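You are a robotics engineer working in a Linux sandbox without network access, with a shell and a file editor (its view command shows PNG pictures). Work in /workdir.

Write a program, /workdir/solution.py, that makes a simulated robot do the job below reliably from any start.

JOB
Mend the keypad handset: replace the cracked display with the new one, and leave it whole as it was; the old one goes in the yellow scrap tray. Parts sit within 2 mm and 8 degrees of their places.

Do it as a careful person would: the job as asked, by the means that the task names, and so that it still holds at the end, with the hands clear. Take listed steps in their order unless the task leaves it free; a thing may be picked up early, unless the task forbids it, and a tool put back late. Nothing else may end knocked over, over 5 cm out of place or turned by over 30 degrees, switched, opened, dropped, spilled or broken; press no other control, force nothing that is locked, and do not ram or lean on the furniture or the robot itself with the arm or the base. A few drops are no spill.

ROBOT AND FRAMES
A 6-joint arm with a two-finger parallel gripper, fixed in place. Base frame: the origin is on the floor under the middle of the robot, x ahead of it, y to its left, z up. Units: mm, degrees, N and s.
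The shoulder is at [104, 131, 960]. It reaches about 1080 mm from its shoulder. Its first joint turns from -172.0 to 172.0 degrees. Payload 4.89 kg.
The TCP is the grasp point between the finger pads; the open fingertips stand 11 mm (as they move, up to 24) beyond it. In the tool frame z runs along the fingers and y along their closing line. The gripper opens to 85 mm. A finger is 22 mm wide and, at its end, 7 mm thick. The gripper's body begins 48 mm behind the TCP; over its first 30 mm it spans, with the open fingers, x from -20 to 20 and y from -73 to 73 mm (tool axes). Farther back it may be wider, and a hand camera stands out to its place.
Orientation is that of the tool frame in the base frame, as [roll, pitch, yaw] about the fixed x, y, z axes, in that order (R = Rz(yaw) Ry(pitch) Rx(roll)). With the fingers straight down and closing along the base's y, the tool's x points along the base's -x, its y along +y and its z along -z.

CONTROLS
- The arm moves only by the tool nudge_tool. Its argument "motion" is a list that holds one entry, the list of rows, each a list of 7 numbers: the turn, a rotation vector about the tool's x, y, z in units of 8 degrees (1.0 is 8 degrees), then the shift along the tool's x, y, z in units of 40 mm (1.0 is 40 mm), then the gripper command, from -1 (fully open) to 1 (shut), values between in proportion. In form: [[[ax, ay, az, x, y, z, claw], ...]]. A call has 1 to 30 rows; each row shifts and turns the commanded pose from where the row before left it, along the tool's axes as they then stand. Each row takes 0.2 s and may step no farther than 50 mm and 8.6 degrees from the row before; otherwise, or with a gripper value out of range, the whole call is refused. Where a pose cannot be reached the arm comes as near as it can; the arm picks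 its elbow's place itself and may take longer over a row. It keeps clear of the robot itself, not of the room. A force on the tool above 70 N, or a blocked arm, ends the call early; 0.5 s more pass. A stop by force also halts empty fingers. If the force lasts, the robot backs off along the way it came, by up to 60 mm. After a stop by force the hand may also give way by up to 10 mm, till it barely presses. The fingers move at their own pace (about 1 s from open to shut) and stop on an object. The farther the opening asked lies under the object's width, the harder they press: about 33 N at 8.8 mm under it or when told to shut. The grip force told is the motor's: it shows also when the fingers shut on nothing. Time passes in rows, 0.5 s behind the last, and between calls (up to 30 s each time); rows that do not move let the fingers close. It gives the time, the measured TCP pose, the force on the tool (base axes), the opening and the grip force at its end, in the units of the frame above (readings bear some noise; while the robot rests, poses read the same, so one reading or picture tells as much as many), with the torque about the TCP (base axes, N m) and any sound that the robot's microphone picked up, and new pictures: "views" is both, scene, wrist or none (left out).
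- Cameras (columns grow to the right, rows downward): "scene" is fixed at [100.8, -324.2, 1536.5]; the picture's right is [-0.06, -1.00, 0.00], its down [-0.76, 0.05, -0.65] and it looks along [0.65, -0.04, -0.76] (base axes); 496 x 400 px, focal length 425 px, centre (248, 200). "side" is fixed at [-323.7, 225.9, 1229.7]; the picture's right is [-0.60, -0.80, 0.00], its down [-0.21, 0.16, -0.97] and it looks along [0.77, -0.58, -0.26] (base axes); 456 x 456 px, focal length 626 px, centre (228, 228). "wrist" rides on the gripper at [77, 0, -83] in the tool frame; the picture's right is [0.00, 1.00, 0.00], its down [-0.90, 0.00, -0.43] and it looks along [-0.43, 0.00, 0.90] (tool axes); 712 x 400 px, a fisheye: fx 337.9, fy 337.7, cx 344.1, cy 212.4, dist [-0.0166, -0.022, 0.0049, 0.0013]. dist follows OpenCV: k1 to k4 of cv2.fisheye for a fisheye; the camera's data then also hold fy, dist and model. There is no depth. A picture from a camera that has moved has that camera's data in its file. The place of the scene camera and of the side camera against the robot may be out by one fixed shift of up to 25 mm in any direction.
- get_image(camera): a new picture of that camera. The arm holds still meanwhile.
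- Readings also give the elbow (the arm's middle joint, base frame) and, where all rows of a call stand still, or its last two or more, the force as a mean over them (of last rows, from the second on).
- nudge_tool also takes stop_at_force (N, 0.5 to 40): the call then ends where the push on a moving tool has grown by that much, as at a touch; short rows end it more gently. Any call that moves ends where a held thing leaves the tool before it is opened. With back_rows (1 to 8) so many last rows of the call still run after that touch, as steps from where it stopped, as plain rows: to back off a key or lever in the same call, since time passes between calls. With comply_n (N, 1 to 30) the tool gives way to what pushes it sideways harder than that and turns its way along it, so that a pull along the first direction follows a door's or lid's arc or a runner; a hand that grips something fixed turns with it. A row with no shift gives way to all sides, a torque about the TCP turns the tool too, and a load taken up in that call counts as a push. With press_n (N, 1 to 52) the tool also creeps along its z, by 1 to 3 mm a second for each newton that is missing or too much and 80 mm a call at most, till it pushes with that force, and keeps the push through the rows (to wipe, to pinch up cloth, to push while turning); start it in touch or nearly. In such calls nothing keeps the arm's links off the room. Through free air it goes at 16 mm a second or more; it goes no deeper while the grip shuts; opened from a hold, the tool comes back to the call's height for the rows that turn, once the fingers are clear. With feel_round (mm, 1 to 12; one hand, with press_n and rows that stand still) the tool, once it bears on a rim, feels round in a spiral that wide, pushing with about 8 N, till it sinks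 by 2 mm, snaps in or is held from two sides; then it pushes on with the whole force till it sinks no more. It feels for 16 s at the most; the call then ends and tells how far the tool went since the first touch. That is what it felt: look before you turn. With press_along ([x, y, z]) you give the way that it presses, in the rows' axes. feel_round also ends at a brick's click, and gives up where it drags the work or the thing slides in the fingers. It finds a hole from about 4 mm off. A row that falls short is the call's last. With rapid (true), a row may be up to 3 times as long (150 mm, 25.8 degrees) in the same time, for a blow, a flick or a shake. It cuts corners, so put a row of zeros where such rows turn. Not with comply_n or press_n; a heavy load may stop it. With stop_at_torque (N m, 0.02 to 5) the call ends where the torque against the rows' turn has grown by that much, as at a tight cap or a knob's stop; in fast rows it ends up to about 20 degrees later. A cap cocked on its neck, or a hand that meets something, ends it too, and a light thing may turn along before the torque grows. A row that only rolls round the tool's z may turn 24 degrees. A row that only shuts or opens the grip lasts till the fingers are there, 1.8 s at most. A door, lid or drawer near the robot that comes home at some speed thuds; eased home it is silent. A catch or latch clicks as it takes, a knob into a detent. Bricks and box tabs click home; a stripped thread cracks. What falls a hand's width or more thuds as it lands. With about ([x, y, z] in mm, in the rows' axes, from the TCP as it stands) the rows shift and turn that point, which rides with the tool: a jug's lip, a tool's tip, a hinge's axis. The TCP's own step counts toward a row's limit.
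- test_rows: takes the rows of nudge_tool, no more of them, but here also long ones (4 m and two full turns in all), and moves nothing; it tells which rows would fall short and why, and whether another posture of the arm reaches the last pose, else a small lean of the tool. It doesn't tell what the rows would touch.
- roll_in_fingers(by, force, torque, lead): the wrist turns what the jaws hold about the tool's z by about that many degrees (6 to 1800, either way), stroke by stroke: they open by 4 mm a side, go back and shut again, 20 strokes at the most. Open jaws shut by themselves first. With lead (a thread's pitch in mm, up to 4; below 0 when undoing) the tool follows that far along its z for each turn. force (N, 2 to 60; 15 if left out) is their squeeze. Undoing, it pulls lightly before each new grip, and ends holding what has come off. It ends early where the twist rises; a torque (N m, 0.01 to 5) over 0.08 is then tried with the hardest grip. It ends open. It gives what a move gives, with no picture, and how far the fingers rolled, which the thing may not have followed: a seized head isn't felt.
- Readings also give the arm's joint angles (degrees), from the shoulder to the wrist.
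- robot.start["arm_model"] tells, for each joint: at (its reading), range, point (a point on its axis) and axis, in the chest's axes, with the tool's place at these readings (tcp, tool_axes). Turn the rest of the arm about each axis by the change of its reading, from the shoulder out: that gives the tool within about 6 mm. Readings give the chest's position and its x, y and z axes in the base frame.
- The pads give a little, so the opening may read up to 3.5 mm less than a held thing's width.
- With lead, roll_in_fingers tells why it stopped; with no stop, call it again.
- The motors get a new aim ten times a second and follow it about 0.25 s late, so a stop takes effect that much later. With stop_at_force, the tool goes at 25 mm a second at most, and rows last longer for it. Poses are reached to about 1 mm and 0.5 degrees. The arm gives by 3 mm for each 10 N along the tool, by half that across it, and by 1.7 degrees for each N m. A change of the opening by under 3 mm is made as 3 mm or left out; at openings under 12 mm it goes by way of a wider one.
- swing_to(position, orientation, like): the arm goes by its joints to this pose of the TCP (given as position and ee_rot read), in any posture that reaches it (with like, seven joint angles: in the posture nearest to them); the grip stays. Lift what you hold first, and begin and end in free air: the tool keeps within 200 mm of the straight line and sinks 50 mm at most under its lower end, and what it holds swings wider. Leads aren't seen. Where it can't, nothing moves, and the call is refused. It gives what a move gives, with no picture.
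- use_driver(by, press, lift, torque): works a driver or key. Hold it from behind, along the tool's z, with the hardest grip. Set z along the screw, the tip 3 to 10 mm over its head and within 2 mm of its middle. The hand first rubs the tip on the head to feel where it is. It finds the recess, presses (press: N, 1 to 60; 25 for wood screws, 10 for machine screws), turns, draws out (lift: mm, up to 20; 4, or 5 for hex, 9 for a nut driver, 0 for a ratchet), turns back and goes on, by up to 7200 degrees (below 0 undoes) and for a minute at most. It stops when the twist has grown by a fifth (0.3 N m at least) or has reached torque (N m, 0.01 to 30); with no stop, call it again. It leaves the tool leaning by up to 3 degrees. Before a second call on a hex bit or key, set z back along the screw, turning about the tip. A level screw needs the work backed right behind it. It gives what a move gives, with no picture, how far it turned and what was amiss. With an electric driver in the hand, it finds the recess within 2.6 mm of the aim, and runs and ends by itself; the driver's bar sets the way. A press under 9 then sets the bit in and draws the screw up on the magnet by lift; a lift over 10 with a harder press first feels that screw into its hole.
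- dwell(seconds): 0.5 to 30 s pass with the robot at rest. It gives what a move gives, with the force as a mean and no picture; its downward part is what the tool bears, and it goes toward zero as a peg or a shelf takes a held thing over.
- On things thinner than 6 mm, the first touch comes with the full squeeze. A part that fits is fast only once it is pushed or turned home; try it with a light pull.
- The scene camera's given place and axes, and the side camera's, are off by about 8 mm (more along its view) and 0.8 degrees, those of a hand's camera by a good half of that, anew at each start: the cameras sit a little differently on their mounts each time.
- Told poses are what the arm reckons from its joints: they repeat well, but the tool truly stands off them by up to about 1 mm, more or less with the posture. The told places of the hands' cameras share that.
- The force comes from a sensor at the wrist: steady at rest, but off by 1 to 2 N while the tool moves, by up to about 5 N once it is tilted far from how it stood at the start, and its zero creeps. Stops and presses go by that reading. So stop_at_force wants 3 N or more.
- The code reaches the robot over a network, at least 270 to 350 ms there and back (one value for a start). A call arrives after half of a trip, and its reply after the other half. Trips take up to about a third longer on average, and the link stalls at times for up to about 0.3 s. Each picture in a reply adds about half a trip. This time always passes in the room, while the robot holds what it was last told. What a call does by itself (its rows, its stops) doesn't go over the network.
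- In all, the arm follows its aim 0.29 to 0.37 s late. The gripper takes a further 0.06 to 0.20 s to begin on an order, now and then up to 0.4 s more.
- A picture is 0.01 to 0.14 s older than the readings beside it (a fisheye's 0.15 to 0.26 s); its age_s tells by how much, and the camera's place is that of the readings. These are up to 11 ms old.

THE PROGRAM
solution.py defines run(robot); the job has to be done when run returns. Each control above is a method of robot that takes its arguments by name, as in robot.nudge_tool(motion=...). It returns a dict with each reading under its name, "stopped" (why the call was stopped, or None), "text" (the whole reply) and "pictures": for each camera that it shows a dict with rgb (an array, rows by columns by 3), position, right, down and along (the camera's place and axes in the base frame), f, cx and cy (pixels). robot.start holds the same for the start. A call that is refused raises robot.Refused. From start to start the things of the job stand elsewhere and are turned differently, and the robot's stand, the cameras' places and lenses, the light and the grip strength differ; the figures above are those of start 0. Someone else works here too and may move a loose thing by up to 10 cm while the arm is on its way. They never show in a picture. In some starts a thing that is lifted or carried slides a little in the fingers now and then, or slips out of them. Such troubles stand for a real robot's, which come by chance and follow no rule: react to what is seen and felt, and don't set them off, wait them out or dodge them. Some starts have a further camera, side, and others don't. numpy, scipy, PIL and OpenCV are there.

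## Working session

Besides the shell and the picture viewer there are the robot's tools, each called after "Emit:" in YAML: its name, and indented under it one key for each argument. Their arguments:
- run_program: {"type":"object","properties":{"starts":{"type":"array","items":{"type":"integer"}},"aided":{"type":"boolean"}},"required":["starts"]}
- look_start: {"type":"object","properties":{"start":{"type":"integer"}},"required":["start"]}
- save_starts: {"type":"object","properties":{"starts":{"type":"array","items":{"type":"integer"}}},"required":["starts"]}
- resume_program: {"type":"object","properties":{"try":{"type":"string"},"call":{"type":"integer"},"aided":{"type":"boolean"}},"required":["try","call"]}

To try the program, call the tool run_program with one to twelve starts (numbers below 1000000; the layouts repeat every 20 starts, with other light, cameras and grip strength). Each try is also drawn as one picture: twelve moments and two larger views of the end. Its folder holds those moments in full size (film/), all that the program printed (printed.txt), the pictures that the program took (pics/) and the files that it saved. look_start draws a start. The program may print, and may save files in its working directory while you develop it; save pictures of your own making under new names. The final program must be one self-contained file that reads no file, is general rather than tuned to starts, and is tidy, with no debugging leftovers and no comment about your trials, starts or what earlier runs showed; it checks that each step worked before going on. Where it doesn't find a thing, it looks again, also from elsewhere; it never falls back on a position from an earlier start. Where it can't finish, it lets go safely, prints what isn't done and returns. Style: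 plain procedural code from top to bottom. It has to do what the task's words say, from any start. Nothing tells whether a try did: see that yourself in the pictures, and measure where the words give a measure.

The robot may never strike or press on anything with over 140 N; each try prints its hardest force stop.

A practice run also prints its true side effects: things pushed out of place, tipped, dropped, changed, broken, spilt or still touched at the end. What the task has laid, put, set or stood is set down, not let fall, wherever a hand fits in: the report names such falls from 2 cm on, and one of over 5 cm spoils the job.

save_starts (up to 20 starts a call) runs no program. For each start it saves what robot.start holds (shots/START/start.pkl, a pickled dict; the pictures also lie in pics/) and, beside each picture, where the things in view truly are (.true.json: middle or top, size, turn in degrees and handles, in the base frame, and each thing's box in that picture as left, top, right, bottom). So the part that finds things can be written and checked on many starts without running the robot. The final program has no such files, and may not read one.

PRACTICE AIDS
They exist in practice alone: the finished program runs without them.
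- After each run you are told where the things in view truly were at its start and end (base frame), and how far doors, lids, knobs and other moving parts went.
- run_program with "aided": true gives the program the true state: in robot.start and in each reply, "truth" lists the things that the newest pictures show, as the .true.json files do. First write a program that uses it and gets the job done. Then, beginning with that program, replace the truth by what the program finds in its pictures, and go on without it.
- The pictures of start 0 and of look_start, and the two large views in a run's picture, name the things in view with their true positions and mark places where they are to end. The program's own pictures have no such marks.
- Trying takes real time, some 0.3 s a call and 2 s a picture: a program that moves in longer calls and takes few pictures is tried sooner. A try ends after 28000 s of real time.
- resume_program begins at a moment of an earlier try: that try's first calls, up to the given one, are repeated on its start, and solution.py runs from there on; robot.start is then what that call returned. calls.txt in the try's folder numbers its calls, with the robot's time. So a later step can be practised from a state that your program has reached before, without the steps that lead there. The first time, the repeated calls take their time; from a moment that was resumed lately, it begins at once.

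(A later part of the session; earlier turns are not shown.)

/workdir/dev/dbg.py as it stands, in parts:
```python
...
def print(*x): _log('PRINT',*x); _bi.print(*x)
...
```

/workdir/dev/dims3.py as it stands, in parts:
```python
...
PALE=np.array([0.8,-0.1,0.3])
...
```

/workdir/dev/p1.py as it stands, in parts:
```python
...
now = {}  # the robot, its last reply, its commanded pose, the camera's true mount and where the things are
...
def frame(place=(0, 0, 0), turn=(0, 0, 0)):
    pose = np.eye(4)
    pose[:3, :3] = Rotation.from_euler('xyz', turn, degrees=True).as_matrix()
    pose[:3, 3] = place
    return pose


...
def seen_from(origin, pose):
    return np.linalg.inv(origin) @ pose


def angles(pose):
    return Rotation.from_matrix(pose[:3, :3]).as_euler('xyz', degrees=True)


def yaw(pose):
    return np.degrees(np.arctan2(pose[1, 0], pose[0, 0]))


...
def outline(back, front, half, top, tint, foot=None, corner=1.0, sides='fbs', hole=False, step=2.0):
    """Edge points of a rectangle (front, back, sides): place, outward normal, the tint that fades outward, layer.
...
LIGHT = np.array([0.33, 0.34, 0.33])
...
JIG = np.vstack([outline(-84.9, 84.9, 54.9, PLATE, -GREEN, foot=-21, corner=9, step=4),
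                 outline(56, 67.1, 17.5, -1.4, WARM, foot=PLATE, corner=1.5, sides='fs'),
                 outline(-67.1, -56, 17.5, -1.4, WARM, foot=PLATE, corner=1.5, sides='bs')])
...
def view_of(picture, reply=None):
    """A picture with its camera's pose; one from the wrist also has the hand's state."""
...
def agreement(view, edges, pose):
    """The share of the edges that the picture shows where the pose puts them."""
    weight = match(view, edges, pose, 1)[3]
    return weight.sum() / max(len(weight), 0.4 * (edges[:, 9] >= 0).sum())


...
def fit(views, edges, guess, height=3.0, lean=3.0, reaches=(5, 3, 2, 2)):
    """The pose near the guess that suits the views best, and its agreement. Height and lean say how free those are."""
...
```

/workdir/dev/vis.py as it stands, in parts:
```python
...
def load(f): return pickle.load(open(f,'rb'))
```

View /workdir/pics/m.png

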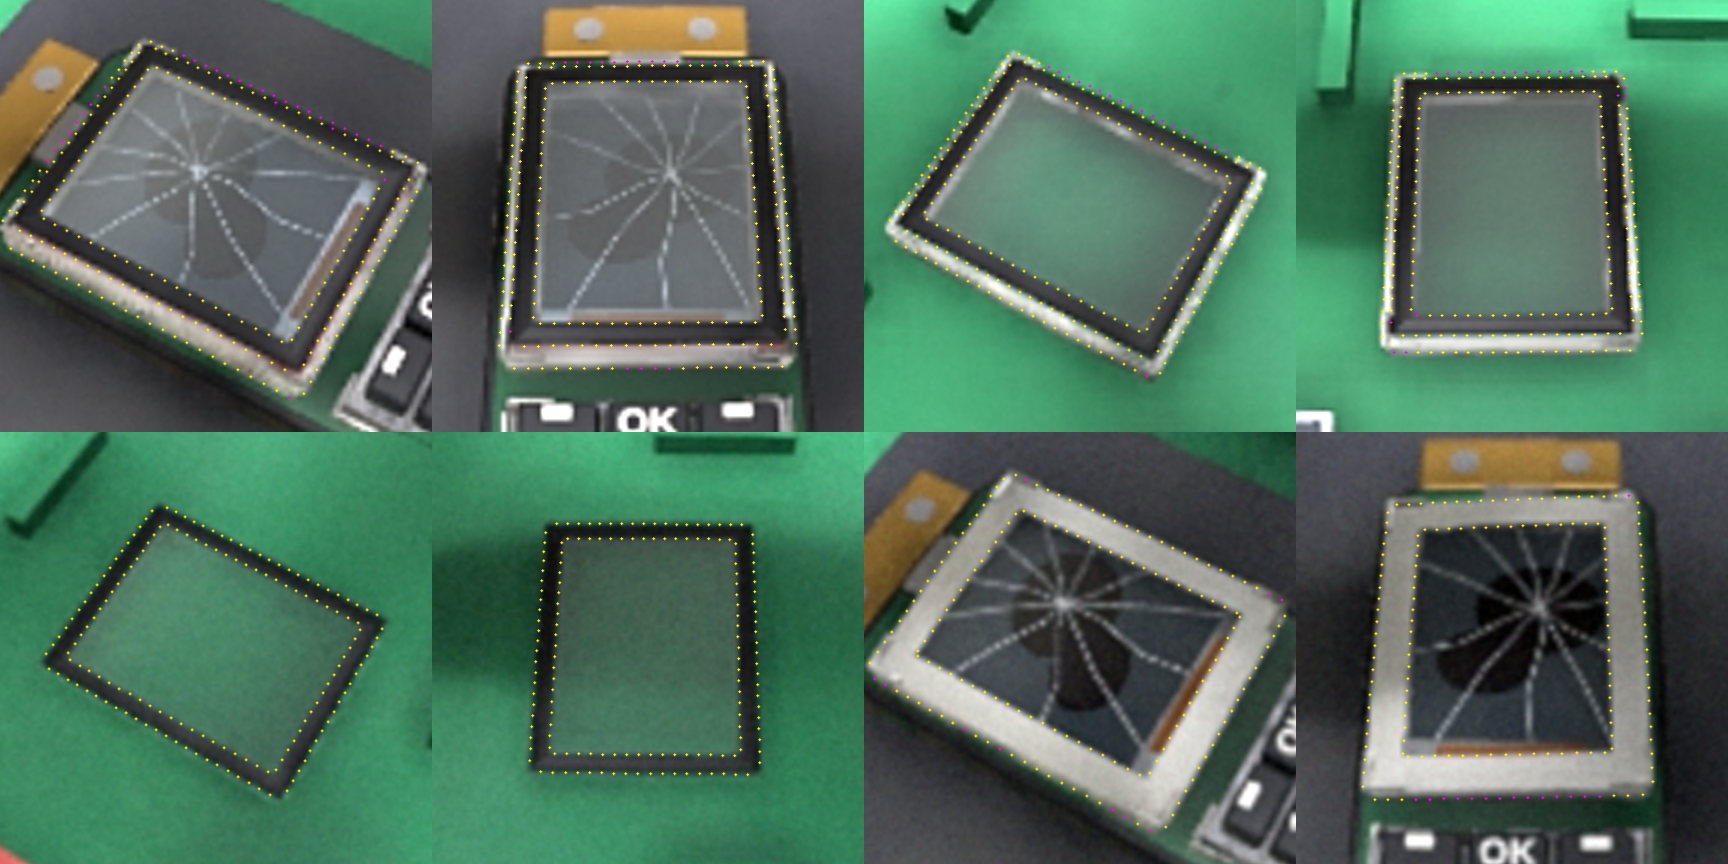

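```bash
cd /workdir; cat > dev/t5.py <<'E'
import sys; sys.path.insert(0,'/workdir/dev')
from dims3 import *
W=np.vstack([outline(-20.95,20.95,16.0,6.55,LIGHT),outline(-24.15,24.15,19.2,6.55,-LIGHT,foot=5.9,corner=2)])
RIM=outline(-25.6,25.6,20.7,5.5,PALE,foot=1.5,corner=1.5)
S=pickle.load(open('/workdir/runs/016_start7/shots.pkl','rb')); G=frame([0,0,23.0],[180,0,0])
for tag,h,l,reach in (('tight',0.05,0.1,(3,2,2)),('loose',1,2,(3,2,2)),('mid',0.1,2,(3,2,2))):
    out=[]
    for i in range(2,26):
        now.update(S[i]['now']); v=view_of(S[i]['pic'],S[i]); T,q=fit([v],W,v['tool']@G,h,l,reach); R=seen_from(v['tool']@G,T)
        j=fit([v],JIG,now['jig'],0.01,0.01)
        out.append([*R[:3,3],*angles(R),q,agreement(v,RIM,T),*(j[0][:2,3]-[585,-473]),yaw(j[0])-90,j[1]])
    print(tag); print(np.array(out).T.round(1 ) if 0 else '\n'.join(' '.join(f'{x:5.2f}' for x in r) for r in np.array(out).T[:(12 if tag=='tight' else 7)]))
S=pickle.load(open('/workdir/runs/014_start2/shots.pkl','rb'))
for i in (20,21):
    now.update(S[i]['now']); v=view_of(S[i]['pic'],S[i]); T,q=fit([v],W,now['jig']@frame([-1.3,175.4,-26.4]),1,1); print('alone',q,agreement(v,RIM,T))
for i in (15,16,17):
    now.update(S[i]['now']); v=view_of(S[i]['pic'],S[i]); T,q=fit([v],W,now['jig']@frame([-23,0,0]),1,1); print('seat',q,agreement(v,RIM,T))
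E
python3 dev/t5.py
```

```text
tight
-0.25 -0.06 -0.02 -0.19  0.07  0.14 -0.13  0.06  0.05 -0.12 -0.40 -0.23 -0.11  0.02 -0.52  0.19 -0.16 -0.74 -0.26 -0.10 -0.12  0.06 -0.11 -0.03
-0.28 -0.17 -0.48 -0.44 -0.14 -0.17 -0.23 -0.12 -0.31 -0.23 -0.35 -0.18 -0.03 -0.05 -0.43 -0.36 -0.35  0.01 -0.73 -0.29 -0.43 -0.30 -0.38 -0.25
-0.10 -0.12 -0.14 -0.09 -0.13 -0.13 -0.09 -0.10 -0.12 -0.09 -0.11 -0.10 -0.12 -0.11 -0.08 -0.10 -0.07 -0.10 -0.06 -0.15 -0.08 -0.10 -0.10 -0.13
-0.02 -0.01 -0.01 -0.02 -0.01 -0.01 -0.02 -0.02 -0.02 -0.01 -0.01 -0.01 -0.02 -0.02 -0.01 -0.00 -0.04 -0.03 -0.03 -0.01 -0.01 -0.03 -0.04 -0.04
-0.08 -0.10 -0.19 -0.05 -0.15 -0.12 -0.08 -0.11 -0.11 -0.05 -0.11 -0.08 -0.14 -0.07 -0.05 -0.05 -0.06 -0.08 -0.06 -0.20  0.05 -0.11 -0.06 -0.18
-0.33 -0.32 -0.36 -0.35 -0.36 -0.38 -0.30 -0.28 -0.30 -0.36 -0.31 -0.29 -0.36 -0.34 -0.26 -0.27 -0.34 -0.34 -0.35 -0.37 -0.29 -0.28 -0.33 -0.35
 0.92  0.97  0.95  0.96  0.95  0.95  0.94  0.95  0.95  0.96  0.95  0.96  0.95  0.95  0.95  0.95  0.94  0.95  0.97  0.93  0.84  0.96  0.91  0.95
 0.36  0.36  0.48  0.41  0.50  0.42  0.46  0.34  0.34  0.32  0.41  0.39  0.45  0.32  0.55  0.32  0.48  0.32  0.51  0.38  0.48  0.35  0.44  0.29
 0.16 -0.08  0.29  0.27 -0.01 -0.07 -0.03  0.18  0.21  0.09  0.21  0.23  0.08  0.20  0.30  0.29  0.30  0.09  0.55  0.36  0.30  0.34  0.19  0.29
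 0.80  0.63  0.69  0.65  0.79  0.78  0.74  0.74  0.78  0.73  0.49  0.87  0.59  0.67  0.59  0.79  0.95  0.53  0.64  0.62  0.67  0.60  0.67  0.45
-0.06 -0.08 -0.05 -0.05 -0.08 -0.08 -0.05 -0.07 -0.05 -0.06 -0.05 -0.04 -0.05 -0.05 -0.02 -0.03 -0.06 -0.03 -0.02 -0.03 -0.03 -0.03 -0.05 -0.05
 0.79  0.97  0.80  0.96  0.80  0.96  0.79  0.96  0.79  0.97  0.79  0.96  0.80  0.96  0.79  0.93  0.80  0.96  0.79  0.96  0.80  0.96  0.80  0.96
loose
-0.60 -0.59 -0.59 -0.61 -0.49 -0.47 -0.44 -0.36 -0.44 -0.54 -0.84 -0.69 -0.62 -0.49 -0.89 -0.30 -0.38 -1.15 -0.51 -0.75 -0.93 -0.33 -0.48 -0.57
-0.33 -0.20 -0.51 -0.46 -0.18 -0.20 -0.27 -0.14 -0.33 -0.24 -0.38 -0.20 -0.07 -0.08 -0.46 -0.38 -0.39 -0.03 -0.76 -0.32 -0.45 -0.34 -0.43 -0.29
-0.81 -0.87 -1.02 -0.67 -0.99 -0.99 -0.61 -0.72 -0.85 -0.67 -0.76 -0.75 -0.90 -0.81 -0.61 -0.76 -0.54 -0.71 -0.49 -1.17 -0.63 -0.73 -0.85 -0.97
-0.57 -0.28 -0.38 -0.34 -0.39 -0.36 -0.42 -0.31 -0.32 -0.19 -0.30 -0.25 -0.46 -0.37 -0.22 -0.19 -0.46 -0.47 -0.55 -0.44 -0.15 -0.48 -0.75 -0.66
-0.24  0.26  0.01  0.26  0.08  0.25 -0.06  0.12  0.11  0.26  0.11  0.25  0.07  0.28  0.17  0.32 -0.19  0.12 -0.05  0.03  1.66 -0.01 -0.22  0.01
-0.24 -0.25 -0.28 -0.29 -0.28 -0.30 -0.23 -0.23 -0.22 -0.31 -0.24 -0.24 -0.26 -0.26 -0.21 -0.22 -0.25 -0.25 -0.25 -0.29 -0.26 -0.18 -0.19 -0.20
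 0.90  0.96  0.95  0.96  0.96  0.97  0.94  0.95  0.96  0.96  0.96  0.96  0.96  0.96  0.95  0.96  0.93  0.96  0.97  0.96  0.86  0.97  0.91  0.97
mid
-0.21 -0.18 -0.09 -0.30 -0.02  0.01 -0.16 -0.02 -0.04 -0.22 -0.48 -0.34 -0.20 -0.10 -0.61  0.06 -0.13 -0.81 -0.27 -0.17 -0.65  0.01 -0.06 -0.09
-0.32 -0.18 -0.49 -0.46 -0.16 -0.19 -0.26 -0.13 -0.32 -0.23 -0.37 -0.19 -0.05 -0.07 -0.44 -0.37 -0.38 -0.02 -0.77 -0.31 -0.44 -0.33 -0.42 -0.28
-0.30 -0.32 -0.36 -0.25 -0.35 -0.36 -0.23 -0.27 -0.31 -0.26 -0.28 -0.28 -0.33 -0.30 -0.23 -0.28 -0.21 -0.27 -0.17 -0.39 -0.24 -0.27 -0.31 -0.34
-0.57 -0.18 -0.27 -0.28 -0.26 -0.24 -0.38 -0.26 -0.24 -0.12 -0.19 -0.18 -0.36 -0.29 -0.14 -0.09 -0.45 -0.43 -0.53 -0.39 -0.07 -0.45 -0.79 -0.64
-0.57 -0.10 -0.40 -0.02 -0.28 -0.15 -0.27 -0.17 -0.21 -0.01 -0.18 -0.06 -0.28 -0.05 -0.05  0.01 -0.40 -0.17 -0.25 -0.48  1.43 -0.29 -0.59 -0.40
-0.23 -0.28 -0.30 -0.30 -0.31 -0.32 -0.23 -0.23 -0.24 -0.33 -0.27 -0.25 -0.29 -0.28 -0.23 -0.24 -0.25 -0.26 -0.25 -0.29 -0.28 -0.19 -0.17 -0.20
 0.90  0.97  0.95  0.96  0.95  0.96  0.94  0.95  0.95  0.96  0.95  0.96  0.95  0.95  0.95  0.95  0.93  0.96  0.97  0.95  0.86  0.96  0.91  0.96
alone 0.9204983551219076 0.026673173867392562
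alone 0.902774202572095 0.038634466144885735
seat 0.886807385395651 0.5844332535163461
seat 0.9401395207090271 0.8031968651549699
seat 0.9281415227161376 0.8008640956230407
```

```bash
cd /workdir && ls && ls dev runs && cat dev/mk.sh && wc -l dev/p1.py dev/p2.py dev/dbg.py && cat dev/p1.py
```

```text
dev
pics
runs
shots
solution.py
start0
dev:
base.py
core.py
crop.py
dbg.py
dims.py
dims2.py
dims3.py
e1.py
e10.py
e11.py
e2.py
e3.py
e4.py
e5.py
e6.py
e7.py
e8.py
e9.py
emb.py
fit.py
foc.py
geo.py
m.py
mk.sh
mount.pkl
p1.py
p2.py
sheet.py
state.py
t1.py
t2.py
t3.py
t4.py
t5.py
vis.py
x1.py
x2.py
x3.py

runs:
002_start0
003_start0
004_start0
005_start0
006_start0
007_start0
008_start0
009_start0
010_start0
011_start0
012_start1
012_start2
012_start3
012_start4
012_start5
012_start6
012_start7
012_start8
013_start0
014_start2
014_start7
015_start7
016_start7
017_start7
cd /workdir; cat dev/p1.py dev/p2.py dev/dbg.py "$@" > solution.py; python3 -c "import solution"
  278 dev/p1.py
  424 dev/p2.py
   59 dev/dbg.py
  761 total
"""Swap the cracked display of the keypad handset for the new one.

Lengths are in mm and angles in degrees. Poses are 4 x 4 matrices. A part's frame lies in the middle of its foot, with
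x toward the keypad and z up; the jig's frame lies in the middle of the handset's board.
"""
import cv2
import numpy as np
from scipy.ndimage import gaussian_filter1d
from scipy.optimize import least_squares
from scipy.spatial.transform import Rotation

now = {}  # the robot, its last reply, its commanded pose, the camera's true mount and where the things are


# ---------------------------------------------------------------- geometry

def frame(place=(0, 0, 0), turn=(0, 0, 0)):
    pose = np.eye(4)
    pose[:3, :3] = Rotation.from_euler('xyz', turn, degrees=True).as_matrix()
    pose[:3, 3] = place
    return pose


def apply(pose, points):
    return points @ pose[:3, :3].T + pose[:3, 3]


def seen_from(origin, pose):
    return np.linalg.inv(origin) @ pose


def angles(pose):
    return Rotation.from_matrix(pose[:3, :3]).as_euler('xyz', degrees=True)


def yaw(pose):
    return np.degrees(np.arctan2(pose[1, 0], pose[0, 0]))


def tilt(pose):
    return np.degrees(np.arccos(min(1.0, abs(pose[2, 2]))))


def wrap(angle):
    return (angle + 180) % 360 - 180


def level(pose, height=None):
    return frame([*pose[:2, 3], pose[2, 3] if height is None else height], [0, 0, yaw(pose)])


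def raised(pose, by):
    return frame([0, 0, by]) @ pose


def tip(gap):
    """How far the fingertips stand beyond the TCP at this opening."""
    return np.sqrt(57.15 ** 2 - (gap / 2 - 6) ** 2) - 33.4


def outline(back, front, half, top, tint, foot=None, corner=1.0, sides='fbs', hole=False, step=2.0):
    """Edge points of a rectangle (front, back, sides): place, outward normal, the tint that fades outward, layer.

    With a foot, the top edge (layer 1) counts where the wall faces away from the camera, else the foot (layer -1).
    """
    xs = np.linspace(back + corner, front - corner, max(2, int((front - back - 2 * corner) / step) + 1))
    ys = np.linspace(corner - half, half - corner, max(2, int(2 * (half - corner) / step) + 1))
    rim = [(x, side * half, 0, side) for side in (1, -1) for x in xs if 's' in sides]
    rim += [(front, y, 1, 0) for y in ys if 'f' in sides] + [(back, y, -1, 0) for y in ys if 'b' in sides]
    out = -1 if hole else 1
    layers = [(top, 0)] if foot is None else [(top, 1), (foot, -1)]
    return np.array([(x, y, z, out * a, out * b, 0, *tint, layer) for z, layer in layers for x, y, a, b in rim])


# ---------------------------------------------------------------- the things of the job

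LIGHT = np.array([0.33, 0.34, 0.33])
RED = np.array([1.0, -1.3, 0.3])
GREEN = np.array([-0.8, 1.3, -0.5])
WARM = np.array([0.8, 0.2, -1.0])

PLATE, MAT = -15.0, -22.0  # heights of the jig's plate and of the mat, from the board
JIG = np.vstack([outline(-84.9, 84.9, 54.9, PLATE, -GREEN, foot=-21, corner=9, step=4),
                 outline(56, 67.1, 17.5, -1.4, WARM, foot=PLATE, corner=1.5, sides='fs'),
                 outline(-67.1, -56, 17.5, -1.4, WARM, foot=PLATE, corner=1.5, sides='bs')])
COVER = np.vstack([outline(-55.8, 55.8, 24.05, 8.6, RED, foot=0, corner=9),
                   outline(-44.8, -1.05, 16.87, 8.6, RED, foot=7.9, corner=2, hole=True),
                   outline(9.35, 47.7, 18.2, 8.6, RED, foot=7.9, corner=2, hole=True)])
WINDOW = np.vstack([outline(-20.8, 20.8, 16.0, 6.6, LIGHT), outline(-24.3, 24.3, 19.2, 6.6, -LIGHT, foot=5.5, corner=2)])
BEZEL = np.vstack([WINDOW, outline(-25.3, 25.3, 20.5, 5.5, LIGHT - GREEN, foot=0, corner=1.5)])
DISPLAY = np.vstack([outline(-21.95, 21.95, 17.05, 3.5, -GREEN, corner=1.5), outline(-20.43, 17.44, 15.44, 3.5, -LIGHT),
                     outline(18.37, 21.77, 10.95, 3.6, WARM, step=1)])
TRAY = outline(-45, 45, 60, 18, WARM + LIGHT, corner=10, step=3)
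HANDSET = np.vstack([JIG, COVER])

# seat: place along the board; hold: height of the fingertips over the foot; squeeze: opening asked under the width
THINGS = {
    'jig': dict(edges=JIG, sure=0.6),
    'tray': dict(edges=TRAY, sure=0.8),
    'cover': dict(edges=COVER, sure=0.68, width=48, length=112, seat=0, hold=1.5, squeeze=9),
    'bezel': dict(edges=BEZEL, sure=0.68, width=41, length=51, seat=-23, hold=1.0, squeeze=7),
    'cracked display': dict(edges=DISPLAY, sure=0.66, width=34, length=44, seat=-23, hold=-0.1, squeeze=4.5),
    'new display': dict(edges=DISPLAY, sure=0.66, width=34, length=44, seat=-23, hold=-0.4, squeeze=4.5),
}
CARRY, VIEW, SURVEY = 14, 50, 235  # heights over the board: of a carried part's foot, and of the TCP when looking
HAND = frame(turn=[180, 0, 0])  # the tool over a part, with the camera on its keypad side
AXIS, REACH = np.array([60.0, 0.0]), 905  # the arm's first axis, and how far from it the tool can point straight down


# ---------------------------------------------------------------- seeing

def view_of(picture, reply=None):
    """A picture with its camera's pose; one from the wrist also has the hand's state."""
    told = np.eye(4)
    told[:3, :3] = Rotation.from_matrix(np.array([picture[key] for key in ('right', 'down', 'along')]).T).as_matrix()
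    told[:3, 3] = picture['position']
    view = dict(picture, rgb=picture['rgb'].astype(np.float32), told=told)
    if reply is not None:
        view.update(tool=frame(reply['position'], reply['ee_rot']), gap=reply['finger_gap'])
    return view


def camera(view):
    return view['told'] @ now['mount'] if 'tool' in view else view['told']


def project(view, points):
    eye = camera(view)
    x, y, z = np.moveaxis((points - eye[:3, 3]) @ eye[:3, :3], -1, 0)
    if 'dist' in view:
        radius = np.hypot(x, y) + 1e-9
        angle = np.arctan2(radius, z)
        scale = angle * np.polyval([*view['dist'][::-1], 1], np.minimum(angle, 1.3) ** 2) / radius
    else:
        scale = 1 / np.maximum(z, 1e-3)
    return np.stack([view['cx'] + view['f'] * scale * x, view['cy'] + view.get('fy', view['f']) * scale * y], -1)


def sample(view, pixels):
    pixels = np.clip(pixels, -9, 9999).astype(np.float32)
    return cv2.remap(view['rgb'], pixels[..., 0], pixels[..., 1], cv2.INTER_CUBIC)


def in_sight(view, points):
    """Which points lie in the wrist picture and not behind a finger."""
    u, v = np.moveaxis(project(view, points), -1, 0)
    rows, columns = view['rgb'].shape[:2]
    clear = (u > 4) & (u < columns - 5) & (v > 4) & (v < rows - 5) & (np.hypot(u - view['cx'], v - view['cy']) < 335)
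    eye = seen_from(view['tool'], camera(view))[:3, 3]
    rays = apply(np.linalg.inv(view['tool']), points) - eye + 1e-9
    pad, end = view['gap'] / 2, tip(view['gap'])
    for box in (((-12, pad - 0.8, -60), (12, pad + 8.5, end + 0.8)), ((-9, pad, -60), (9, pad + 17, end - 7)),
                ((-20, pad + 3, -60), (20, pad + 50, end - 33))):
        for side in (1, -1):
            a, b = ((np.array(corner) * (1, side, 1) - eye) / rays for corner in box)
            enters = np.minimum(a, b).max(-1)
            clear &= (enters > np.maximum(a, b).min(-1)) | (enters > 1)
    return clear


def plane(pose, half_x, half_y, height=0.0, step=1.0):
    """A grid of points on a plane of the pose's frame, indexed by x and then y."""
    x, y = np.meshgrid(np.arange(-half_x, half_x + 1e-6, step), np.arange(-half_y, half_y + 1e-6, step), indexing='ij')
    return apply(pose, np.stack([x, y, np.full_like(x, height)], -1))


def is_green(rgb):
    return (rgb[..., 1] > 1.3 * rgb[..., 0]) & (rgb[..., 1] > 1.12 * rgb[..., 2]) & (rgb[..., 1] > 35)


def match(view, edges, pose, reach):
    """For each edge point in sight: its index, the picture's edge within reach (pixels), its normal and a weight."""
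    points, normals = apply(pose, edges[:, :3]), edges[:, 3:6] @ pose[:3, :3].T
    faces = ((camera(view)[:3, 3] - points) * normals).sum(1)
    index = np.nonzero(in_sight(view, points) & (faces * edges[:, 9] <= 0))[0]
    if len(index) == 0:
        return index, np.zeros((0, 2)), np.zeros((0, 2)), np.zeros(0)
    points, normals = points[index], normals[index]
    pixels = project(view, points)
    along = project(view, points + 0.5 * np.cross(normals, pose[:3, 2])) - pixels
    along /= np.linalg.norm(along, axis=1)[:, None]
    across = along[:, ::-1] * (1, -1)
    across *= np.sign(((project(view, points + 0.5 * normals) - pixels) * across).sum(1))[:, None]
    steps = np.arange(-reach - 3, reach + 3.01, 0.25)
    line = pixels[:, None] + steps[:, None] * across[:, None]
    profile = sum(sample(view, line + shift * along[:, None]) for shift in range(-2, 3)) / 5
    fall = -4 * gaussian_filter1d((profile * edges[index, None, 6:9]).sum(-1), 2.5, axis=1, order=1)
    before, here, after, steps = fall[:, 11:-13], fall[:, 12:-12], fall[:, 13:-11], steps[12:-12]
    merit = np.where((here >= before) & (here > after) & (here > 1.5), here * np.exp(-0.5 * (steps / reach) ** 2), 0)
    best = np.arange(len(index)), merit.argmax(1)
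    bend = np.minimum(before[best] - 2 * here[best] + after[best], -1e-6)
    offset = steps[best[1]] + 0.125 * np.clip((before[best] - after[best]) / bend, -1, 1)
    return index, pixels + offset[:, None] * across, across, np.tanh(here[best] / 8) * (merit[best] > 0)


def misses(view, edges, pose, found, reach):
    """How far the edges lie off their matches, with the outliers damped."""
    index, pixels, across, weight = found
    return weight * np.arcsinh(((project(view, apply(pose, edges[index, :3])) - pixels) * across).sum(1) * 5 / reach)


def agreement(view, edges, pose):
    """The share of the edges that the picture shows where the pose puts them."""
    weight = match(view, edges, pose, 1)[3]
    return weight.sum() / max(len(weight), 0.4 * (edges[:, 9] >= 0).sum())


def pose_errors(change, views, edges, guess, found, reach, slack):
    pose = guess @ frame(change[:3], change[3:])
    return np.concatenate([misses(view, edges, pose, hits, reach) for view, hits in zip(views, found)] + [change / slack])


def fit(views, edges, guess, height=3.0, lean=3.0, reaches=(5, 3, 2, 2)):
    """The pose near the guess that suits the views best, and its agreement. Height and lean say how free those are."""
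    slack = np.array([5, 5, height, lean, lean, 5])
    change, pose = np.zeros(6), guess
    for reach in reaches:
        found = [match(view, edges, pose, reach) for view in views]
        change = least_squares(pose_errors, change, method='lm', max_nfev=70,
                               args=(views, edges, guess, found, reach, slack)).x
        pose = guess @ frame(change[:3], change[3:])
    return pose, min(agreement(view, edges, pose) for view in views)


def search(view, edges, centre, span, turn, count):
    """The likeliest poses of the edges in the centre's plane, within span and turn of it."""
    edges = edges[edges[:, 9] >= 0][::2]
    radius = int(np.hypot(edges[:, 0], edges[:, 1]).max()) + 2
    kinds, kind_of = np.unique(edges[:, [2, 6, 7, 8]], axis=0, return_inverse=True)
    falls = []
    for height, *tint in kinds:
        points = plane(centre, span + radius, span + radius, height)
        slope = np.array(np.gradient(cv2.GaussianBlur(sample(view, project(view, points)) @ tint, (0, 0), 0.7)))
        falls.append((-slope / (np.hypot(*slope) + 4) * in_sight(view, points)).astype(np.float32))
    size = 2 * span + 1
    best, best_turn = np.full((size, size), -1e9), np.zeros((size, size))
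    for angle in np.linspace(-turn, turn, 2 * int(turn * radius / 100) + 3):
        spin = frame(turn=[0, 0, angle])[:2, :2]
        score = np.zeros((size, size), np.float32)
        for edge, kind in zip(edges, kind_of.ravel()):
            i, j = np.round(spin @ edge[:2]).astype(int) + radius
            for fall, share in zip(falls[kind], spin @ edge[3:5]):
                score += fall[i:i + size, j:j + size] * np.float32(share)
        best_turn[score > best] = angle
        best = np.maximum(best, score)
    poses = []
    for _ in range(count):
        i, j = np.unravel_index(best.argmax(), best.shape)
        poses.append(centre @ frame([i - span, j - span, 0], [0, 0, best_turn[i, j]]))
        best[max(0, i - 3):i + 4, max(0, j - 3):j + 4] = -1e9
    return poses


def cracks(view, pose):
    """How much fine bright detail the glass of a display shows."""
    points = plane(pose @ frame([-2, 0, 0]), 15, 12, 3.5, 0.5)
    glass = cv2.GaussianBlur(sample(view, project(view, points)) @ LIGHT, (0, 0), 0.7)
    lines = cv2.morphologyEx(glass, cv2.MORPH_TOPHAT, np.ones((7, 7)))
    return np.percentile(lines * in_sight(view, points), 90)


def red_shapes(view):
    """Rough poses of what looks like the cover on the green mat, the likeliest first."""
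    eye = camera(view)[:3, 3]
    points = plane(frame([0, 0, 750]), 1100, 1100, step=2)
    rgb = sample(view, project(view, points))
    red = (rgb[..., 0] > 1.6 * rgb[..., 1:].max(-1)) & (rgb[..., 0] > 50)
    red = cv2.morphologyEx(red.astype(np.uint8), cv2.MORPH_CLOSE, np.ones((5, 5)))
    green, shapes = is_green(rgb), []
    for contour in cv2.findContours(red, cv2.RETR_EXTERNAL, cv2.CHAIN_APPROX_NONE)[0]:
        middle, sides, angle = cv2.minAreaRect(contour)
        length = 2 * max(sides)
        if 70 < length < 170 and 1.6 < max(sides) / (min(sides) + 1) < 3:
            around = np.zeros_like(red)
            cv2.circle(around, (int(middle[0]), int(middle[1])), int(max(sides)), 1, int(max(sides) / 3))
            place = eye + (points[int(middle[1]), int(middle[0])] - eye) * 117 / length - (0, 0, 7)
            shapes.append((green[around > 0].mean(), frame(place, [0, 0, 90 * (sides[0] > sides[1]) - angle])))
    return [pose for share, pose in sorted(shapes, key=lambda shape: -shape[0]) if share > 0.3]
```

```bash
cd /workdir && cat dev/p2.py
```

```text
def locate(name, view, centre, span, turn, count=4, height=6.0):
    """The pose of a thing in one view, within span and turn of the centre, or None."""
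    thing, best, best_share = THINGS[name], None, THINGS[name]['sure']
    freedom = (height, 5.0) if 'seat' in thing else (0.01, 0.01)
    for guess in [centre] + search(view, thing['edges'], centre, span, turn, count):
        pose, share = fit([view], thing['edges'], guess, *freedom)
        if share > best_share and ('display' not in name or (cracks(view, pose) > 12) == (name == 'cracked display')):
            best, best_share = pose, share
    if best is not None and name in ('jig', 'tray', 'bezel') and abs(wrap(yaw(best) - yaw(centre))) > 90:
        best = best @ frame(turn=[0, 0, 180])
    return best


def follow(name, views):
    """Bring the place of the jig or the tray up to date from close views; False if they don't show it."""
    thing = THINGS[name]
    pose, share = fit(views, thing['edges'], now[name], 0.01, 0.01)
    if share < thing['sure']:
        pose = locate(name, views[-1], now[name], 120, 45)
    if pose is not None:
        now[name] = level(pose, now[name][2, 3])
    return pose is not None


# ---------------------------------------------------------------- moving

def tool():
    return frame(now['reply']['position'], now['reply']['ee_rot'])


def send(rows, **options):
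    reply = now['reply'] = now['robot'].nudge_tool(motion=[[[float(value) for value in row] for row in rows]], **options)
    if reply['stopped'] or 'comply_n' in options or 'press_n' in options:
        now['aim'] = tool()
    now['heard'] += ''.join(line for line in reply['text'].splitlines() if 'heard' in line)
    return not reply['stopped']


def wrist_angle(pose):
    """About what the last joint reads at this pose; it cannot pass from 180 to -180."""
    x, y = pose[:2, 3] - AXIS
    return wrap(np.degrees(np.arctan2(y, x)) + 168 - yaw(pose))


def move(target, step=40.0, **options):
    """Go straight to the target, by step mm a row at most; False if the call was stopped."""
    start, rows, poses = now['aim'], [], [now['aim']]
    turn = wrap(yaw(target) - yaw(start))
    turn += 360 * round((wrist_angle(start) - wrist_angle(target) - turn) / 360)
    lean = Rotation.from_matrix(target[:3, :3] @ (frame(turn=[0, 0, turn]) @ start)[:3, :3].T).as_rotvec(degrees=True)
    shift = target[:3, 3] - start[:3, 3]
    count = int(max(np.linalg.norm(shift) / step, (abs(turn) + np.linalg.norm(lean)) / 8)) + 1
    for share in np.arange(1, count + 1) / count:
        pose = frame(start[:3, 3] + share * shift, [0, 0, share * turn])
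        pose[:3, :3] = Rotation.from_rotvec(share * lean, degrees=True).as_matrix() @ pose[:3, :3] @ start[:3, :3]
        row = seen_from(poses[-1], pose)
        rows.append([*Rotation.from_matrix(row[:3, :3]).as_rotvec(degrees=True) / 8, *row[:3, 3] / 40, now['claw']])
        poses.append(pose)
    for first in range(0, count, 30):
        now['aim'] = poses[min(first + 30, count)]
        if not send(rows[first:first + 30], **options):
            return False
    return True


def settle(target, within):
    """Go to the target until the readings agree sideways; a small change of height wakes the joints for each try."""
    move(target, 10, stop_at_force=6)
    for attempt in range(8):
        miss = (tool() - target)[:3, 3]
        if np.abs(miss[:2]).max() <= within:
            return
        now['aim'] = frame(0.5 * (tool() - now['aim'])[:3, 3] * (1, 1, 0)) @ now['aim']
        move(raised(target, 1.2 * (attempt % 2 == 0)))


def open_to(gap, **options):
    now['claw'] = 1 - 2 * gap / 85
    send([[0, 0, 0, 0, 0, 0, now['claw']]], **options)


def board():
    return now['jig'][2, 3]


def rise(height):
    """Straight up, till the TCP is at least that high over the board."""
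    if now['aim'][2, 3] < board() + height - 1:
        move(raised(now['aim'], board() + height - now['aim'][2, 3]), 20)


def over(pose, height, turn=0):
    """The tool pointing down over a pose, along it either way round, whichever turns the wrist less."""
    ways = [level(pose, board() + height) @ frame(turn=[0, 0, way]) @ HAND for way in (0, 180)]
    return min(ways, key=lambda way: abs(wrist_angle(way))) @ frame(turn=[0, 0, turn])


def distance_out(points):
    return np.linalg.norm(points[..., :2] - AXIS, axis=-1)


def look(pose=None):
    """A wrist view from here, or with the empty hand open from that pose."""
    if pose is not None:
        rise(VIEW)
        now['claw'] = -1
        outward = pose[:2, 3] - AXIS
        move(frame([*outward * min(0, REACH / np.linalg.norm(outward) - 1), 0]) @ pose)
    return view_of(now['robot'].get_image(camera='wrist')['pictures']['wrist'], now['reply'])


def survey(side=0):
    """A view of the whole mat from above."""
    return look(over(now['jig'], SURVEY) @ frame([80, side, 0]))


# ---------------------------------------------------------------- finding the handset and the camera's true mount

def rough_handsets():
    """Guesses of the handset's pose: from the pictures of the start, then from wrist views around the robot."""
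    for name, picture in sorted(now['robot'].start['pictures'].items()):
        yield from red_shapes(view_of(picture, now['robot'].start if name == 'wrist' else None))
    height = now['robot'].start['position'][2] + 80
    for bearing in (-30, -60, 0, 30, 60):
        move(raised(now['aim'], height - now['aim'][2, 3]))
        move(frame([*AXIS, height], [0, 0, bearing]) @ frame([480, 0, 0], [0, 0, 180]) @ HAND)
        yield from red_shapes(look())
        yield from red_shapes(view_of(now['robot'].get_image(camera='scene')['pictures']['scene']))


def whole_handset(view, centre, span):
    """The pose of the closed handset in one view, and its agreement."""
    guesses = [search(view, HANDSET, centre @ frame(turn=[0, 0, way]), span, 8, 1)[0] for way in (0, 180)]
    return max((fit([view], HANDSET, guess, 20, 2) for guess in guesses), key=lambda result: result[1])


def mount_errors(change, views, mount, jig, found, slack):
    now['mount'] = mount @ frame(change[:3], change[3:6])
    pose = jig @ frame(change[6:9], [0, 0, change[9]])
    return np.concatenate([misses(view, HANDSET, pose, hits, 2) for view, hits in zip(views, found)] + [change / slack])


def fit_mount(views, found, height_slack):
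    """Solve for the camera's mount and the jig's pose together; gives the worst view's agreement."""
    slack = np.array([5, 5, 5, 1, 1, 1, 20, 20, height_slack, 5])
    for _ in range(3):
        mount = now['mount']
        change = least_squares(mount_errors, np.zeros(10), method='lm', args=(views, mount, now['jig'], found, slack)).x
        now['mount'] = mount @ frame(change[:3], change[3:6])
        now['jig'] = now['jig'] @ frame(change[6:9], [0, 0, change[9]])
        found = [match(view, HANDSET, now['jig'], 2) for view in views]
    return min(agreement(view, HANDSET, now['jig']) for view in views)


def find_handset():
    """Find the handset, then learn the camera's mount from views around it and its height from a touch on the plate."""
    for rough in rough_handsets():
        now.update(jig=rough, mount=np.eye(4))
        rise(SURVEY)
        view = survey()
        guesses = [rough] + red_shapes(view)[:1]
        pose, share = max((whole_handset(view, guess, 40) for guess in guesses), key=lambda result: result[1])
        if share < 0.65:
            continue
        now['jig'] = level(pose)
        views, found = [view], [match(view, HANDSET, pose, 2)]
        for side, height, turn in ((70, 80, 0), (-70, 80, 0), (0, 55, 80), (0, 55, -80), (0, 55, 0)):
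            views.append(look(over(now['jig'], height, turn) @ frame([0, side, 0])))
            pose = whole_handset(views[-1], level(pose), 15)[0]
            found.append(match(views[-1], HANDSET, pose, 2))
        if fit_mount(views, found, 20) < 0.65:
            continue
        open_to(62)
        move(over(now['jig'], PLATE + tip(62) + 22), 10, stop_at_force=4)
        if move(over(now['jig'], PLATE + tip(62) - 20), 1.5, stop_at_force=4):
            continue
        gap = now['reply']['finger_gap']
        touched = apply(tool(), np.array([[0, side * gap / 2, tip(gap)] for side in (1, -1)]))[:, 2].min()
        found = [match(view, HANDSET, now['jig'], 2) for view in views]
        error = touched - PLATE - board()
        now['jig'] = raised(now['jig'], error)
        rise(VIEW)
        if abs(error) < 16 and fit_mount(views, found, 0.01) > 0.65:
            return
    raise RuntimeError('the handset was not found')


# ---------------------------------------------------------------- finding and handling the parts

def find(name):
    """Look for a thing on and around the mat, from above and then from either side."""
    for side in (0, 130, -130):
        view = survey(side)
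        follow('jig', [view])
        for height in ((MAT,) if name == 'tray' else (MAT + 4, 3)):
            centre = level(now['jig'], board() + height) @ frame(turn=[0, 0, yaw(now.get(name, now['jig'])) - yaw(now['jig'])])
            pose = locate(name, view, centre, 290, 180, 8)
            if pose is not None:
                now[name] = pose
                return
    raise RuntimeError('the %s was not found' % name)


def inspect(name):
    """Measure where a part lies from two close views, searching for it if it is not where it was."""
    for attempt in range(3):
        if attempt or name not in now:
            find(name)
        views = [look(over(now[name], VIEW, turn)) for turn in (60, 0)]
        if np.linalg.norm(seen_from(now['jig'], now[name])[:2, 3]) < 70:
            follow('jig', views)
        poses = [locate(name, view, now[name], 25, 20) for view in views]
        fits = [fit(views, THINGS[name]['edges'], pose, 5, 5) for pose in poses if pose is not None]
        pose, share = max(fits, key=lambda result: result[1], default=(None, 0))
        if share > THINGS[name]['sure'] - 0.08:
            now[name] = pose
            return
    raise RuntimeError('the %s could not be measured' % name)


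def free_spot(name):
    """The nearest pose on the bare mat with room for the part and the fingers."""
    view, span = survey(), 260
    follow('jig', [view])
    points = plane(now['jig'], span, span, MAT)
    rgb = cv2.GaussianBlur(sample(view, project(view, points)), (0, 0), 1)
    green = is_green(rgb) & in_sight(view, points)
    smooth = np.hypot(*np.gradient(np.log(np.maximum(rgb[..., 1], 0) + 10))) < 0.04
    for other in ('cover', 'new display'):
        if other != name:
            x, y, _ = np.moveaxis(np.abs(apply(np.linalg.inv(now[other]), points)), -1, 0)
            green &= (x > 14) | (y > THINGS[other]['width'] / 2 + 14)
    length, width = THINGS[name]['length'] // 2, THINGS[name]['width'] // 2
    for free, margin in ((green & smooth, 7), (green & smooth, 3), (green, 5)):
        x, y = np.abs(np.mgrid[-70:71, -70:71]) - margin
        room = ((x <= length) & (y <= width) | (x <= 11) & (y <= width + 15)).astype(np.uint8)
        spots = []
        for turn, shape in ((0, room), (90, room.T)):
            fits = cv2.erode(free.astype(np.uint8), shape, borderValue=0).astype(bool) & (distance_out(points) < REACH)
            spots += [(np.linalg.norm(place - now[name][:3, 3]) + turn / 2, turn, *place) for place in points[fits]]
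        if spots:
            _, turn, *place = min(spots)
            ways = [frame(place, [0, 0, yaw(now['jig']) + way]) for way in (turn, -turn)]
            return min(ways, key=lambda way: abs(wrist_angle(way @ HAND)))
    raise RuntimeError('the mat has no room for the ' + name)


def seat_of(name):
    return now['jig'] @ frame([THINGS[name]['seat'], 0, 0])


def tray_spot(name):
    """A pose on the tray's floor: in its middle, or nearer to the robot and leaning if that is out of reach."""
    spots = [now['tray'] @ frame([x, y, 3.5]) for x in (0, -12, 12) for y in (0, -20, 20)]
    spot = min(spots, key=lambda pose: max(distance_out(pose[:3, 3]), REACH))
    spot = over(spot, spot[2, 3] - board()) @ HAND
    x, y = (spot[:2, 3] - AXIS) / distance_out(spot[:3, 3])
    lean = np.arcsin(np.clip((distance_out(spot[:3, 3]) - REACH - 8) / 230, 0, 0.5))
    spot[:3, :3] = Rotation.from_rotvec(lean * np.array([y, -x, 0])).as_matrix() @ spot[:3, :3]
    return raised(spot, 28 * np.sin(lean))


def holding(name):
    return now['reply']['finger_gap'] > THINGS[name]['width'] - 3.2 and now['reply']['grasp_force'] > 4


def let_go(name):
    open_to(THINGS[name]['width'] + 9)
    now['held'] = None
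    move(raised(now['aim'], 12), 4)
    rise(VIEW)


def pick(name, goal):
    """Grip the part by its sides and lift it to carrying height; False if the hand doesn't hold it then."""
    thing = THINGS[name]
    pose = now[name] if tilt(now[name]) > 3 else level(now[name])
    grips = [frame([0, 0, thing['hold'] + tip(thing['width'])], [0, 0, way]) @ HAND for way in (0, 180)]
    grip = min(grips, key=lambda hand: max(abs(wrist_angle(pose @ hand)), abs(wrist_angle(goal @ hand))))
    target = pose @ grip
    move(raised(target, board() + VIEW - target[2, 3]))
    open_to(thing['width'] + 9)
    for _ in range(3):
        settle(target @ frame([0, 0, -11]), 0.5)
        move(target, 1.5, stop_at_force=4)
        short = -seen_from(target, tool())[2, 3]
        if short < 0.45:
            break
    if short < 2.5:
        open_to(thing['width'] - thing['squeeze'], comply_n=2)
        now['held'] = seen_from(tool(), now[name])
        move(raised(now['aim'], 6), 1.5)
        move(level(now['aim'], max(board() + CARRY + grip[2, 3], now['aim'][2, 3])) @ HAND, 5)
    if short < 2.5 and holding(name):
        return True
    let_go(name)
    return False


def hold_at(pose):
    """The tool's pose that puts the held part at this pose."""
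    return pose @ np.linalg.inv(now['held'])


def measure_held(name, view):
    """Bring the part's pose in the hand up to date; False if the view doesn't show it there."""
    thing, guess = THINGS[name], view['tool'] @ now['held']
    guesses = [guess] + search(view, thing['edges'], guess, 10, 12, 2)
    fits = [fit([view], thing['edges'], pose, 1.0, 2.0, reaches) for pose in guesses for reaches in ((3, 2, 2), (7, 4, 2, 2))]
    pose, share = max(fits, key=lambda result: result[1])
    if share > thing['sure'] - 0.15:
        now['held'] = seen_from(view['tool'], pose)
    return share > thing['sure'] - 0.15


def carry(name, goal):
    """Take the part to carrying height over the goal; False if it is lost on the way."""
    move(hold_at(raised(goal, board() + CARRY - goal[2, 3] + 28 * np.sin(np.radians(tilt(goal))))), 12)
    return holding(name)


def set_down(name, goal):
    """Lower the part on the goal till it bears; gives how much higher than the goal that is."""
    if move(hold_at(raised(goal, 7)), 5, stop_at_force=4) and holding(name):
        move(hold_at(raised(goal, -7)), 1, stop_at_force=4)
    return (tool() @ now['held'])[2, 3] - goal[2, 3]


def release(name):
    now[name] = level(tool() @ now['held'])
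    let_go(name)


def put_aside(name):
    """Lift a part off the handset and lay it on the mat."""
    for _ in range(6):
        inspect(name)
        x, y, z = seen_from(now['jig'], now[name])[:3, 3]
        if z < MAT + 9 and (abs(y) > 70 or abs(x) > 100):
            return
        goal = free_spot(name)
        inspect(name)
        if pick(name, goal):
            if carry(name, goal):
                set_down(name, goal)
            release(name)
    raise RuntimeError('the %s could not be taken off' % name)


def scrap(name):
    """Lay a part in the tray."""
    for _ in range(6):
        inspect(name)
        if 'tray' not in now or not follow('tray', [look()]):
            find('tray')
        x, y, z = seen_from(now['tray'], now[name])[:3, 3]
        if abs(x) < 32 and abs(y) < 47 and z < 8:
            return
        if pick(name, tray_spot(name)):
            if carry(name, tray_spot(name)) and follow('tray', [look()]) and carry(name, tray_spot(name)):
                set_down(name, tray_spot(name))
            release(name)
    raise RuntimeError('the %s could not be laid in the tray' % name)


def seated(name):
    off = seen_from(seat_of(name), now[name])
    return np.abs(off[:2, 3]).max() < 1.0 and abs(off[2, 3]) < 0.55 and tilt(off) < 1.1 and abs(yaw(off)) < 2


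def line_up(name):
    """Hold the part just over its seat, measured against the jig in the same views; False if it is lost."""
    if not carry(name, seat_of(name)):
        return False
    for height in (CARRY, 6):
        move(hold_at(raised(seat_of(name), height)), 4, stop_at_force=4)
        view = look()
        if not (holding(name) and follow('jig', [view]) and measure_held(name, view)):
            return False
    settle(hold_at(raised(seat_of(name), 4)), 0.2)
    return holding(name)


def lay_in(name):
    """Set the part in its seat; the cover is pushed home."""
    move(hold_at(raised(seat_of(name), -4)), 1, stop_at_force=3)
    high = (tool() @ now['held'])[2, 3] - board()
    if name == 'cover' and high < 2.5:
        move(raised(now['aim'], -14), 1, stop_at_force=30)


def install(name):
    for _ in range(6):
        inspect(name)
        if seated(name):
            return
        if pick(name, seat_of(name)):
            if line_up(name):
                lay_in(name)
            release(name)
    raise RuntimeError('the %s could not be seated' % name)


def run(robot):
    now.clear()
    now.update(robot=robot, reply=robot.start, mount=np.eye(4), claw=-1, held=None, heard='')
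    now['aim'] = tool()
    try:
        find_handset()
        for name in ('cover', 'bezel', 'cracked display'):
            now[name] = seat_of(name)
        find('new display')
        find('tray')
        put_aside('cover')
        put_aside('bezel')
        scrap('cracked display')
        install('new display')
        install('bezel')
        install('cover')
        rise(150)
    except (RuntimeError, robot.Refused) as trouble:
        print('Not done:', trouble)
```

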